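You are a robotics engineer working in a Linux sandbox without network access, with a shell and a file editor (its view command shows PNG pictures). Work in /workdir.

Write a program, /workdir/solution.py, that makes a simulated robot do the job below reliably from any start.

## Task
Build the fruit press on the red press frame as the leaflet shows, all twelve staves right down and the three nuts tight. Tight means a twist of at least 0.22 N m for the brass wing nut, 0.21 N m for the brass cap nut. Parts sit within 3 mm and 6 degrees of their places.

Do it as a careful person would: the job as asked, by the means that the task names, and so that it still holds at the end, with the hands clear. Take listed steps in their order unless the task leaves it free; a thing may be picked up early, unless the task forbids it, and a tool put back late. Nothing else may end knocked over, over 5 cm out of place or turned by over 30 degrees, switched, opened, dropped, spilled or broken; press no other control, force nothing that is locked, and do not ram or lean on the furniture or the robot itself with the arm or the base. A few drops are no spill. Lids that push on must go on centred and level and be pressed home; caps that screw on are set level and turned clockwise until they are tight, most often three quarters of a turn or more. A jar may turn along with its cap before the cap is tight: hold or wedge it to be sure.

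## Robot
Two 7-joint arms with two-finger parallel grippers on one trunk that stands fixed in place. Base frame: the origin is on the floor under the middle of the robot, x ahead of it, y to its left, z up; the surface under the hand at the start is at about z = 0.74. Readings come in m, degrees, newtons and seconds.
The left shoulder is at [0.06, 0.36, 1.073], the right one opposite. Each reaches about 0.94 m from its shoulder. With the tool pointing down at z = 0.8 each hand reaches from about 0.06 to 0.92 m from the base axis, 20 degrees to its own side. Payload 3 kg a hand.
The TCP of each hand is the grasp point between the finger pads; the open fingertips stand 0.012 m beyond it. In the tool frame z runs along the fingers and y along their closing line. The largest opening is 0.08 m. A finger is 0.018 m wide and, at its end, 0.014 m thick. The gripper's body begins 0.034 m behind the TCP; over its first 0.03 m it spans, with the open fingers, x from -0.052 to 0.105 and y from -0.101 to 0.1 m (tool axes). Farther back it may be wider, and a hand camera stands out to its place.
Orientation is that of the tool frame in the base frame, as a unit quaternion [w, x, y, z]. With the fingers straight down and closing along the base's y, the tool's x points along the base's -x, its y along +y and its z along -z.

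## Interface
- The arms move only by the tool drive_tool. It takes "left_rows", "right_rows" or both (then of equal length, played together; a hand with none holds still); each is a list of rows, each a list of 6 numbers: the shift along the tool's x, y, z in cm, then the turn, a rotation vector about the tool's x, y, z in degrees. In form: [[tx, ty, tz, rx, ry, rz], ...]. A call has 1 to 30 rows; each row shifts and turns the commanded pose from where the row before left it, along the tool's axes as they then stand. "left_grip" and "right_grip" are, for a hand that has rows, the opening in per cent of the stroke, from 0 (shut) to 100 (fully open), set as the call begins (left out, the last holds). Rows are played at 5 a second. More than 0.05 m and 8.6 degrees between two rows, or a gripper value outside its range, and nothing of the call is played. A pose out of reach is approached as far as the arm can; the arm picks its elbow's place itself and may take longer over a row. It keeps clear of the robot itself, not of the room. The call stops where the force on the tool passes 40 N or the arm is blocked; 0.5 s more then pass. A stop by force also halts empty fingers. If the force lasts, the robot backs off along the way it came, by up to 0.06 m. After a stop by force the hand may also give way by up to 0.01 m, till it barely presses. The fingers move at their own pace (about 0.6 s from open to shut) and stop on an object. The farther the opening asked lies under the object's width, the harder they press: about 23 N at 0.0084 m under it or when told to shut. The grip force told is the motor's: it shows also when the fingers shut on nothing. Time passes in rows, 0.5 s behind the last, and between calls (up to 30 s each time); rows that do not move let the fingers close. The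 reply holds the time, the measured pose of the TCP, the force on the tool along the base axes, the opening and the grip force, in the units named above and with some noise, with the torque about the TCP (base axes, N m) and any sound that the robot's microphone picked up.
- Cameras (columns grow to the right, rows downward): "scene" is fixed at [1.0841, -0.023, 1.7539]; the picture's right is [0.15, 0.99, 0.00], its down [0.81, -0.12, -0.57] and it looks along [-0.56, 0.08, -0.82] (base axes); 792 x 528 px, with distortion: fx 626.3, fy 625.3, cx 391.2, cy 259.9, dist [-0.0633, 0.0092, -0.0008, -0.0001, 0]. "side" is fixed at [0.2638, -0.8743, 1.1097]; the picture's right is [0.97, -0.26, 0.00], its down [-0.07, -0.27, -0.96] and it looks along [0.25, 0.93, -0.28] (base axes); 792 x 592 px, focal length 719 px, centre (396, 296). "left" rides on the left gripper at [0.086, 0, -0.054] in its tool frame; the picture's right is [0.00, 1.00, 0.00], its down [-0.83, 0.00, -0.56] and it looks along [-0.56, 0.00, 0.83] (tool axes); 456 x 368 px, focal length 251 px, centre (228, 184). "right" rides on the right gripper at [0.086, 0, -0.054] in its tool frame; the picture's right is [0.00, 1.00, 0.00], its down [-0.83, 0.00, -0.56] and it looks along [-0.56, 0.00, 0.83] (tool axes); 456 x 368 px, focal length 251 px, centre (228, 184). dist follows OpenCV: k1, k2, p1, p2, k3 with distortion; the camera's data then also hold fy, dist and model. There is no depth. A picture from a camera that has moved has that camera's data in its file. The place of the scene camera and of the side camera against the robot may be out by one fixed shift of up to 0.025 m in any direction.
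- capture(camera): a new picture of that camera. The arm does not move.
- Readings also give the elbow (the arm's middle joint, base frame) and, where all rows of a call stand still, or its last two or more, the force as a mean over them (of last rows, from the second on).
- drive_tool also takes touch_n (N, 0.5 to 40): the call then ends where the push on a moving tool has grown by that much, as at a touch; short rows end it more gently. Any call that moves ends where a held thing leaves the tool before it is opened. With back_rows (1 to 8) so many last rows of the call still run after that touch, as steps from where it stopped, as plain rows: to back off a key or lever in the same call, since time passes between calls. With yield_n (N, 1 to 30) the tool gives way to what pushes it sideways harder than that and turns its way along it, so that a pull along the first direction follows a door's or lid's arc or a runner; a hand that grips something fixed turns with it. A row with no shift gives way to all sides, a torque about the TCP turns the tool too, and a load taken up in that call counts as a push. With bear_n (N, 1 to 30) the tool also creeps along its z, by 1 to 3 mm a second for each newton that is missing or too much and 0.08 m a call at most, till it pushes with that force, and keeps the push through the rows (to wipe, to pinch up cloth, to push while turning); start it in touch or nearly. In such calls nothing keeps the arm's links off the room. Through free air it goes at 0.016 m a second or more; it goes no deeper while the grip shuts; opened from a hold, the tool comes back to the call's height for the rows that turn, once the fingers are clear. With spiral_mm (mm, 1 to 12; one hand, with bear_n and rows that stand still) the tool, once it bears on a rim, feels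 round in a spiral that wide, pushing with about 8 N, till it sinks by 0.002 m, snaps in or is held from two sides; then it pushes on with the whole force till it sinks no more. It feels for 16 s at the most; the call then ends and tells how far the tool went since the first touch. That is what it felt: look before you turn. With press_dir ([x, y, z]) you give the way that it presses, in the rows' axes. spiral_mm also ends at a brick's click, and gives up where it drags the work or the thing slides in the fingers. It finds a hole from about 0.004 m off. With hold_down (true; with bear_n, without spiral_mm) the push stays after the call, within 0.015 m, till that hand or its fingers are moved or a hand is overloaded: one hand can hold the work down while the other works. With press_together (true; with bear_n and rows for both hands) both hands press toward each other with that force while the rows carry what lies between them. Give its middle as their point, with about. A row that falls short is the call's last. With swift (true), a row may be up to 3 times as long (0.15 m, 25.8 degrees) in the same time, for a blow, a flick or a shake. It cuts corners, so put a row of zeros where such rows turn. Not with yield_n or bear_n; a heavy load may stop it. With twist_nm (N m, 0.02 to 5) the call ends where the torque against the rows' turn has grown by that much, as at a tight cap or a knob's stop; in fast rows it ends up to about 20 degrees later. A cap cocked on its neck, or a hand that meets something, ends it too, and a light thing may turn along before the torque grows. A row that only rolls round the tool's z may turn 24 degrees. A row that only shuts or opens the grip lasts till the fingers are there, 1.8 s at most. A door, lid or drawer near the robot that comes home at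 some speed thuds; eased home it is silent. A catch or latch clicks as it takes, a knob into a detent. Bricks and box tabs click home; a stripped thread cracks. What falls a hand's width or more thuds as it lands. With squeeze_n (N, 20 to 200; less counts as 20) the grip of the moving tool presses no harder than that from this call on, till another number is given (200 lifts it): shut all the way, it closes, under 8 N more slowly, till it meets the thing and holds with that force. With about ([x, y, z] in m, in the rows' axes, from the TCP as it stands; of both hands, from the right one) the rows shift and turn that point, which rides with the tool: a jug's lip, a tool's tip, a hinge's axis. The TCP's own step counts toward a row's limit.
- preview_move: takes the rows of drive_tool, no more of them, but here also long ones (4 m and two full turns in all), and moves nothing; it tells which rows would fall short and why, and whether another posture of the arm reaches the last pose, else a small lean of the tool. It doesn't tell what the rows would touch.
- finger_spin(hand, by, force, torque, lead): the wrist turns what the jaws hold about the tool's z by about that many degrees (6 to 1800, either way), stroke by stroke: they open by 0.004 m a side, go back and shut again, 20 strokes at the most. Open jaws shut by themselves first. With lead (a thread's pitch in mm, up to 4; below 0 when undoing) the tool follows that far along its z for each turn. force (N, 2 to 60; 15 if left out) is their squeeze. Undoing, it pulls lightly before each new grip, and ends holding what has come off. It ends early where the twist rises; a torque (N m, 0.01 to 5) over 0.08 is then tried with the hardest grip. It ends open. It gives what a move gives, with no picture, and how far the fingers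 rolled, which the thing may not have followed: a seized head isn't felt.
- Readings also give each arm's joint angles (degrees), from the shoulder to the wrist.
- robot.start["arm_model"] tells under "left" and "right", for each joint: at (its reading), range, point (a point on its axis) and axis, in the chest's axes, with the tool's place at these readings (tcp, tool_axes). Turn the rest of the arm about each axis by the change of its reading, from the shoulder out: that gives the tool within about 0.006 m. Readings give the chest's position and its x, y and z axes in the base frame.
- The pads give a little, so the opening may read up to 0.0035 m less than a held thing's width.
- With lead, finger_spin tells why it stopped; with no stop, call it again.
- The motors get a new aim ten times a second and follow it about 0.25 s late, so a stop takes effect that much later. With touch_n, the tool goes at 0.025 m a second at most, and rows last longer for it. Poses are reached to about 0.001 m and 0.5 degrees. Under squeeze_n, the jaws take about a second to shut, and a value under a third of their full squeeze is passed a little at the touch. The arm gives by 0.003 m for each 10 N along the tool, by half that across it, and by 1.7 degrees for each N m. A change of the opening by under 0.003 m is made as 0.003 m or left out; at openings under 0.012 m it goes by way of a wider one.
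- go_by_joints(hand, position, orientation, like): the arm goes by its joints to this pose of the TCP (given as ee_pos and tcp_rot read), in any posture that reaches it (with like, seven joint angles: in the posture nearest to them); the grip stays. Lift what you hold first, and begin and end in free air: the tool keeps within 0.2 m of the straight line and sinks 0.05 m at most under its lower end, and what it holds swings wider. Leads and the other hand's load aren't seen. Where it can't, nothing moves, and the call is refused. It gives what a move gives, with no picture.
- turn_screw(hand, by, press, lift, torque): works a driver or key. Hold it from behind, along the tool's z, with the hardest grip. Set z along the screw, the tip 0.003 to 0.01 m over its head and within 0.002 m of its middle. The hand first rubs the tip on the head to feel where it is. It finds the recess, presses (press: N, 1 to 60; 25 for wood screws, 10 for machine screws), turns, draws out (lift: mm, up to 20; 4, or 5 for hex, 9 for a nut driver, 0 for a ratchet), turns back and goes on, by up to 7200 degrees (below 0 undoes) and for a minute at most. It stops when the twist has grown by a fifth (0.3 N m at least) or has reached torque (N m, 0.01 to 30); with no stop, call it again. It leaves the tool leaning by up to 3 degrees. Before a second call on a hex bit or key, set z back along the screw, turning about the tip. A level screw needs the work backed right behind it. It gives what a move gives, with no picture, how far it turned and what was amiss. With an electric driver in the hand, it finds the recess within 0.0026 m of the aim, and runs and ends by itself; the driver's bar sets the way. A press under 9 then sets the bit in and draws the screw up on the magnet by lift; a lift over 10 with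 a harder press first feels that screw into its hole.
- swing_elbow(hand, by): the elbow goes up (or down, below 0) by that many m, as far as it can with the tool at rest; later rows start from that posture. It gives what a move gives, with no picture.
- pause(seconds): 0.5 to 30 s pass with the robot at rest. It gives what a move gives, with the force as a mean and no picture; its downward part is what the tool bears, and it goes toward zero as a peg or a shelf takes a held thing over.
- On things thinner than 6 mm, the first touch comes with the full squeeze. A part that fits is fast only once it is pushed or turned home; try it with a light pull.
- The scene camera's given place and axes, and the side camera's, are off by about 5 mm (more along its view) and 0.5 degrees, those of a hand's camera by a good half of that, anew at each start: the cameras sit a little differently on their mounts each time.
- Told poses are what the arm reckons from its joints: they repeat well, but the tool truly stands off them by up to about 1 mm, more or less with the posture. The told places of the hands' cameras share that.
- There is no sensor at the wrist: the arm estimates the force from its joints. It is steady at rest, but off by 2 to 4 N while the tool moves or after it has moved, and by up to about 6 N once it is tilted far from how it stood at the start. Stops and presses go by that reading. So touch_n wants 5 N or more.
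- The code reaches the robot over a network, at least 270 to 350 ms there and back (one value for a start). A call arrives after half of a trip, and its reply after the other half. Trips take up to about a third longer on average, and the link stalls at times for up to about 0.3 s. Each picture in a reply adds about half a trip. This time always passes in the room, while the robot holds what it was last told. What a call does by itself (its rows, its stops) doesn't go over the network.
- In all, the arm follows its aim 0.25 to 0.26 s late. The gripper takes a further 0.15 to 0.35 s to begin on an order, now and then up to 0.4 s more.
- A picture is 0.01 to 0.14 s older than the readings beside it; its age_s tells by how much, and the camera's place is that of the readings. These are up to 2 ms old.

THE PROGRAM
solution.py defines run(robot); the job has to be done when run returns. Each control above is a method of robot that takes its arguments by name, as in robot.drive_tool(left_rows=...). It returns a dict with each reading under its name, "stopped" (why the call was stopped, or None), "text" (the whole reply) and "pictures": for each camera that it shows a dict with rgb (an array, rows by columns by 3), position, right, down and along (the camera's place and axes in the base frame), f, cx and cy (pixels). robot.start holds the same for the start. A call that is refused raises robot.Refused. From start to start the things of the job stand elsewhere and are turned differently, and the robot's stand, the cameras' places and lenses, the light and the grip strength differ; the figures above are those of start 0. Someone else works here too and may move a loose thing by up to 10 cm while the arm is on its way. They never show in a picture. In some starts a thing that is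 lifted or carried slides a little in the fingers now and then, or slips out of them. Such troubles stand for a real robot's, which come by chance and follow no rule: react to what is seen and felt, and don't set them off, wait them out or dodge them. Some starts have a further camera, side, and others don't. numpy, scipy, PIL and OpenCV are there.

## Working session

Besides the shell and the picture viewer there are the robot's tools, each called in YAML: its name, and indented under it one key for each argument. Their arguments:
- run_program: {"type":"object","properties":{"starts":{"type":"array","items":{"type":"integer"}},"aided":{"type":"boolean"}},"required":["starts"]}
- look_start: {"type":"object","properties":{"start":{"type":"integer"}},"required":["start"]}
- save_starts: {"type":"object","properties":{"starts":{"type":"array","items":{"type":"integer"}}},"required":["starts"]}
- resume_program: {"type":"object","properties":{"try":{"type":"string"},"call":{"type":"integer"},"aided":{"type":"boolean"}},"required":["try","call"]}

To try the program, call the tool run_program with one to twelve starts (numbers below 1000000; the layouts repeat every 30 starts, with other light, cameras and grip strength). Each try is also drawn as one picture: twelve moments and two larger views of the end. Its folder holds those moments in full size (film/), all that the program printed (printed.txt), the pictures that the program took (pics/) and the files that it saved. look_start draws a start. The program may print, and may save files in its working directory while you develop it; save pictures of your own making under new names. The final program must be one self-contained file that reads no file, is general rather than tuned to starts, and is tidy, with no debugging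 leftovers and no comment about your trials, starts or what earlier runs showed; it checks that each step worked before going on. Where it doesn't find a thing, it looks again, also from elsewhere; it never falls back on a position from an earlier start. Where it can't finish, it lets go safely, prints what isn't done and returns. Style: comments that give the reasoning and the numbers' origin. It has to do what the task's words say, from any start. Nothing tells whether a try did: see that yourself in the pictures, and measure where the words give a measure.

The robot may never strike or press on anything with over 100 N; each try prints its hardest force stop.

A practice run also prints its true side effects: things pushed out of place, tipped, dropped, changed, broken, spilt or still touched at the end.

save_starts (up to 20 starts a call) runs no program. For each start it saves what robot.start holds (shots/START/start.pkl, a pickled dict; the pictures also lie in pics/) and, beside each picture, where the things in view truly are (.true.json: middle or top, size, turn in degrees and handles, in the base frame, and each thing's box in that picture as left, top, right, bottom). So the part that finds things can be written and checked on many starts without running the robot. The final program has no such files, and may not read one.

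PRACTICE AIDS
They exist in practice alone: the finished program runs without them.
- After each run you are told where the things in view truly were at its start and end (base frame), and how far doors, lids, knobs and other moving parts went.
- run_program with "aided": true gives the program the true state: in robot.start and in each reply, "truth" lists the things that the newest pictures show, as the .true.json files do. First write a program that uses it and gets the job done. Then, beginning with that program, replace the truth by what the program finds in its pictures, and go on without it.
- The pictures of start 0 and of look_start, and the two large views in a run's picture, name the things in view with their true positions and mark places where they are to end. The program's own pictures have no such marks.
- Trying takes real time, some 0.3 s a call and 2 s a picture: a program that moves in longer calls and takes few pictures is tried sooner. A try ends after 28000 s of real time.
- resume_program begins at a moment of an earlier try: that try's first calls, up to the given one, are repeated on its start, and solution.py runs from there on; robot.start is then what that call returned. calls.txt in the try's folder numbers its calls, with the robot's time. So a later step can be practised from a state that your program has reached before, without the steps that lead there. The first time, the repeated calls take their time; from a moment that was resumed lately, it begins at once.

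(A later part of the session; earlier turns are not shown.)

resume_program:
  try: "041_start130"
  call: 765

```text
start 130: the program ran to its end; ended at 1939 s after 293 calls; force stops 0; side effects: none; picture: runs/042_start130/film.png
truly, at the start (base frame, m): black hoop cage middle [0.544, 0.38, 0.784], turned 71.0 degrees; beech stave middle [0.36, 0.215, 0.804], turned -90.0 degrees; beech stave middle [0.406, 0.215, 0.804], turned -90.0 degrees; beech stave middle [0.452, 0.215, 0.804], turned -90.0 degrees; beech stave middle [0.498, 0.215, 0.804], turned -90.0 degrees; beech stave middle [0.544, 0.215, 0.804], turned -90.0 degrees; beech stave middle [0.59, 0.215, 0.804], turned -90.0 degrees; beech stave middle [0.36, -0.215, 0.804], turned -90.0 degrees; beech stave middle [0.406, -0.215, 0.804], turned -90.0 degrees; beech stave middle [0.452, -0.215, 0.804], turned -90.0 degrees; beech stave middle [0.498, -0.215, 0.804], turned -90.0 degrees; beech stave middle [0.544, -0.215, 0.804], turned -90.0 degrees; beech stave middle [0.59, -0.215, 0.804], turned -90.0 degrees; press head middle [0.409, -0.314, 0.812], turned -3.0 degrees; steel collar middle [0.352, 0.077, 0.744], turned 64.0 degrees; steel collar middle [0.29, 0.236, 0.744], turned -179.0 degrees
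truly, at the end (base frame, m): black hoop cage middle [0.5, -0.001, 0.829], turned 90.0 degrees; beech stave middle [0.436, 0.017, 0.845], turned -105.0 degrees; beech stave middle [0.454, 0.046, 0.845], turned -135.0 degrees; beech stave middle [0.483, 0.063, 0.845], turned -165.0 degrees; beech stave middle [0.517, 0.063, 0.845], turned -15.0 degrees; beech stave middle [0.547, 0.046, 0.845], turned 135.0 degrees; beech stave middle [0.564, 0.017, 0.845], turned -75.0 degrees; beech stave middle [0.436, -0.017, 0.845], turned -75.0 degrees; beech stave middle [0.453, -0.047, 0.845], turned -45.0 degrees; beech stave middle [0.483, -0.064, 0.845], turned -15.0 degrees; beech stave middle [0.517, -0.065, 0.845], turned -165.0 degrees; beech stave middle [0.546, -0.047, 0.845], turned 45.0 degrees; beech stave middle [0.564, -0.017, 0.845], turned -105.0 degrees; press head middle [0.5, 0.0, 0.954], turned -90.0 degrees; steel collar middle [0.5, -0.125, 0.944], turned -176.0 degrees; steel collar middle [0.501, 0.125, 0.944], turned 158.0 degrees
q7 -35.6 -> 36.1 [0.5006, -0.0001, 1.0371]
free: mean -0.086 +- 0.010 n=54 [-0.22, -0.11, -0.08, 0.01, -0.03, -0.18, -0.18, -0.15, 0.01, -0.14, 0.01, -0.18, -0.24, -0.16, -0.09, -0.08, -0.18, 0.01, -0.06, -0.06, -0.03, -0.01, -0.03, 0.01, -0.06, -0.09, -0.17, -0.01, -0.02, -0.03, -0.01, -0.18, -0.14, 0.05, -0.04, -0.09, -0.05, -0.01, -0.04, -0.21, 0.1, -0.11, -0.06, -0.08, -0.21, -0.11, -0.04, -0.04, -0.17, -0.14, -0.18, -0.18, -0.06, -0.08]
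stroke 0 grip 28.3 gap 0.0269 22s net: mean -0.272 +- 0.025 n=18 [-0.42, -0.01, -0.35, -0.31, -0.23, -0.28, -0.38, -0.21, -0.22, -0.29, -0.36, -0.2, -0.33, -0.14, -0.24, -0.44, -0.28, -0.13]
stroke 1 grip 27.9 gap 0.0269 21s net: mean -0.247 +- 0.021 n=18 [-0.18, -0.08, -0.2, -0.36, -0.35, -0.2, -0.28, -0.29, -0.18, -0.2, -0.35, -0.13, -0.2, -0.36, -0.2, -0.32, -0.34, -0.14]
stroke 2 grip 27.8 gap 0.0269 22s net: mean -0.159 +- 0.032 n=18 [-0.27, -0.21, -0.23, -0.25, -0.38, -0.19, -0.2, -0.18, -0.09, -0.16, -0.36, -0.31, -0.06, 0.06, 0.01, 0.08, -0.04, -0.01]
stroke 3 grip 27.9 gap 0.0269 21s net: mean +0.016 +- 0.016 n=18 [0.04, -0.07, -0.02, -0.03, 0.05, 0.05, 0.09, -0.05, 0.06, -0.12, 0.11, 0.07, 0.06, 0.08, 0.13, -0.04, -0.02, -0.03]
stroke 4 grip 28.0 gap 0.0269 21s net: mean -0.001 +- 0.017 n=18 [0.02, -0.06, 0.09, 0.1, 0.06, -0.0, 0.05, 0.02, 0.06, -0.03, -0.15, -0.12, -0.06, 0.03, -0.0, 0.11, -0.05, -0.0]
stroke 5 grip 28.5 gap 0.0269 21s net: mean +0.008 +- 0.015 n=18 [-0.03, 0.04, 0.07, -0.0, 0.02, -0.04, 0.12, -0.06, -0.11, -0.06, 0.05, -0.03, 0.1, 0.06, 0.05, 0.05, 0.06, -0.06]
stroke 6 grip 28.1 gap 0.0269 21s net: mean +0.019 +- 0.023 n=18 [0.1, 0.06, 0.1, -0.22, -0.04, 0.05, 0.1, 0.14, 0.03, -0.0, 0.13, -0.1, -0.12, 0.11, 0.01, -0.08, 0.07, 0.09]
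stroke 7 grip 28.3 gap 0.0269 22s net: mean +0.024 +- 0.015 n=18 [-0.01, 0.15, 0.14, 0.1, 0.02, 0.12, 0.03, 0.01, -0.05, -0.05, 0.05, -0.03, -0.01, 0.05, -0.07, -0.03, 0.07, 0.03]
free after: mean -0.105 +- 0.011 n=54 [-0.1, -0.22, -0.17, -0.08, -0.12, -0.07, -0.14, 0.03, -0.06, -0.21, -0.06, -0.1, -0.13, -0.1, -0.03, -0.05, -0.2, -0.13, -0.18, -0.04, 0.01, -0.03, -0.06, 0.04, -0.16, -0.15, -0.1, -0.13, -0.04, 0.01, -0.13, -0.33, -0.18, -0.19, -0.12, -0.15, -0.13, -0.13, -0.14, 0.06, -0.08, -0.19, -0.05, -0.13, -0.08, -0.11, -0.01, -0.3, 0.03, -0.11, -0.07, -0.05, -0.21, -0.09]
```

resume_program:
  try: "041_start125"
  call: 976

```text
start 125: the program ran to its end; ended at 2440 s after 293 calls; force stops 0; side effects: none; picture: runs/043_start125/film.png
truly, at the start (base frame, m): black hoop cage middle [0.725, 0.327, 0.784], turned 40.0 degrees; beech stave middle [0.41, 0.165, 0.804], turned -90.0 degrees; beech stave middle [0.456, 0.165, 0.804], turned -90.0 degrees; beech stave middle [0.502, 0.165, 0.804], turned -90.0 degrees; beech stave middle [0.548, 0.165, 0.804], turned -90.0 degrees; beech stave middle [0.594, 0.165, 0.804], turned -90.0 degrees; beech stave middle [0.64, 0.165, 0.804], turned -90.0 degrees; beech stave middle [0.41, -0.265, 0.804], turned -90.0 degrees; beech stave middle [0.456, -0.265, 0.804], turned -90.0 degrees; beech stave middle [0.502, -0.265, 0.804], turned -90.0 degrees; beech stave middle [0.548, -0.265, 0.804], turned -90.0 degrees; beech stave middle [0.594, -0.265, 0.804], turned -90.0 degrees; beech stave middle [0.64, -0.265, 0.804], turned -90.0 degrees; press head middle [0.665, -0.459, 0.812], turned 82.0 degrees; steel collar middle [0.434, 0.099, 0.744], turned -22.0 degrees; steel collar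 middle [0.394, -0.193, 0.744], turned -78.0 degrees
truly, at the end (base frame, m): black hoop cage middle [0.55, -0.05, 0.829], turned -90.0 degrees; beech stave middle [0.486, -0.033, 0.845], turned -105.0 degrees; beech stave middle [0.504, -0.004, 0.845], turned 45.0 degrees; beech stave middle [0.533, 0.013, 0.845], turned -165.0 degrees; beech stave middle [0.568, 0.014, 0.845], turned -15.0 degrees; beech stave middle [0.597, -0.004, 0.845], turned 135.0 degrees; beech stave middle [0.614, -0.033, 0.845], turned -75.0 degrees; beech stave middle [0.486, -0.068, 0.845], turned -75.0 degrees; beech stave middle [0.503, -0.097, 0.845], turned -45.0 degrees; beech stave middle [0.532, -0.115, 0.845], turned 165.0 degrees; beech stave middle [0.566, -0.115, 0.845], turned -165.0 degrees; beech stave middle [0.596, -0.097, 0.845], turned 45.0 degrees; beech stave middle [0.613, -0.068, 0.845], turned -105.0 degrees; press head middle [0.549, -0.049, 0.954], turned 90.0 degrees; steel collar middle [0.55, 0.075, 0.944], turned -53.0 degrees; steel collar middle [0.55, -0.175, 0.944], turned -68.0 degrees
q7 -82.9 -> 24.4 [0.549, -0.0498, 1.0367]
free: mean -0.062 +- 0.008 n=54 [-0.12, -0.02, -0.1, -0.05, 0.03, -0.09, -0.11, -0.09, -0.14, -0.01, -0.12, -0.14, 0.02, -0.06, 0.01, -0.04, -0.13, -0.02, -0.03, -0.02, -0.11, 0.02, -0.02, 0.03, -0.01, -0.06, 0.0, -0.06, -0.11, -0.11, 0.02, -0.04, -0.05, 0.04, -0.07, -0.01, -0.09, -0.1, -0.07, -0.06, -0.08, -0.1, -0.18, -0.09, -0.01, -0.04, -0.16, 0.0, -0.06, -0.21, -0.11, -0.07, -0.09, -0.05]
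stroke 0 grip 27.4 gap 0.0268 21s net: mean -0.216 +- 0.022 n=18 [-0.28, -0.3, -0.18, -0.07, -0.1, -0.22, -0.17, -0.22, -0.33, -0.12, -0.29, -0.26, -0.09, -0.17, -0.38, -0.13, -0.28, -0.34]
stroke 1 grip 26.5 gap 0.0268 21s net: mean -0.231 +- 0.015 n=18 [-0.09, -0.33, -0.35, -0.23, -0.16, -0.21, -0.26, -0.16, -0.34, -0.23, -0.3, -0.23, -0.2, -0.19, -0.24, -0.24, -0.23, -0.21]
stroke 2 grip 27.2 gap 0.0268 21s net: mean -0.078 +- 0.023 n=18 [-0.23, -0.19, -0.29, -0.2, -0.18, -0.09, -0.11, -0.08, -0.06, 0.01, -0.03, 0.0, -0.04, -0.01, -0.03, 0.01, 0.11, -0.03]
stroke 3 grip 26.9 gap 0.0268 20s net: mean +0.041 +- 0.019 n=18 [0.04, 0.15, 0.02, 0.0, 0.09, 0.11, 0.13, -0.1, -0.02, 0.04, 0.1, 0.09, 0.18, 0.08, 0.0, -0.03, -0.1, -0.08]
stroke 4 grip 26.8 gap 0.0268 21s net: mean +0.061 +- 0.015 n=18 [0.02, -0.06, -0.02, 0.04, 0.06, 0.11, 0.16, 0.15, 0.05, 0.0, 0.13, 0.02, 0.01, 0.0, 0.17, 0.08, 0.09, 0.06]
stroke 5 grip 26.9 gap 0.0268 20s net: mean +0.054 +- 0.014 n=18 [0.0, 0.13, -0.01, -0.01, 0.12, 0.03, 0.1, 0.07, 0.0, 0.1, 0.07, -0.02, 0.04, 0.04, 0.08, -0.06, 0.11, 0.14]
stroke 6 grip 27.0 gap 0.027 21s net: mean +0.015 +- 0.015 n=18 [0.0, 0.12, 0.1, 0.07, 0.01, 0.15, 0.03, -0.03, -0.03, 0.04, -0.02, -0.08, 0.05, -0.05, -0.01, -0.04, -0.04, -0.04]
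stroke 7 grip 26.9 gap 0.0266 20s net: mean +0.048 +- 0.014 n=18 [0.09, 0.08, -0.02, -0.05, 0.12, 0.1, 0.05, 0.02, 0.14, 0.05, -0.02, 0.06, 0.01, 0.04, 0.0, -0.03, 0.15, 0.04]
free after: mean -0.034 +- 0.008 n=54 [0.01, -0.04, 0.01, -0.16, -0.1, -0.05, 0.05, 0.02, 0.03, -0.07, -0.11, -0.05, -0.1, 0.02, -0.11, -0.13, -0.03, 0.06, 0.0, -0.02, -0.04, 0.02, 0.02, -0.1, -0.09, -0.05, -0.11, 0.02, -0.09, -0.02, -0.01, 0.0, -0.04, -0.02, 0.11, -0.01, 0.02, 0.03, -0.01, -0.07, -0.05, -0.07, 0.08, -0.03, -0.09, -0.04, -0.16, -0.09, 0.02, -0.11, -0.01, -0.06, 0.05, -0.06]
```

```bash
cd /workdir; cp dev/solution_041.py solution.py; for s in 125 134; do cmp solution.py runs/041_start$s/solution.py && echo "same as run $s"; done; python3 -c "import ast,solution; print('imports ok', callable(solution.run))"; wc -l solution.py; echo "-- imports"; grep -nE "^(import|from) " solution.py; echo "-- leftovers"; grep -nE "#DEV|\bsay\(|\bsave\(|open\(|pickle|np\.load|imread|truth|/workdir|TODO|[Ss]tart [0-9]+|run 0[0-9]+|trial" solution.py; echo "-- prints"; grep -n "print(" solution.py
```

```text
same as run 125
same as run 134
imports ok True
2562 solution.py
-- imports
10:import contextlib
11:import dataclasses
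12:import functools
13:import itertools
15:import cv2
16:import numpy as np
17:from scipy import ndimage, optimize
18:from scipy.spatial.transform import Rotation
-- leftovers
-- prints
2401:                print(f"Trouble: {trouble}.")
2538:        print(f"The {nut.kind} took {twist:.2f} N m and turned {nut.turned:.0f} degrees.")
2560:        print("Not done:", ", ".join(left) or "the whole press")
2562:        print("The press is built.")
```

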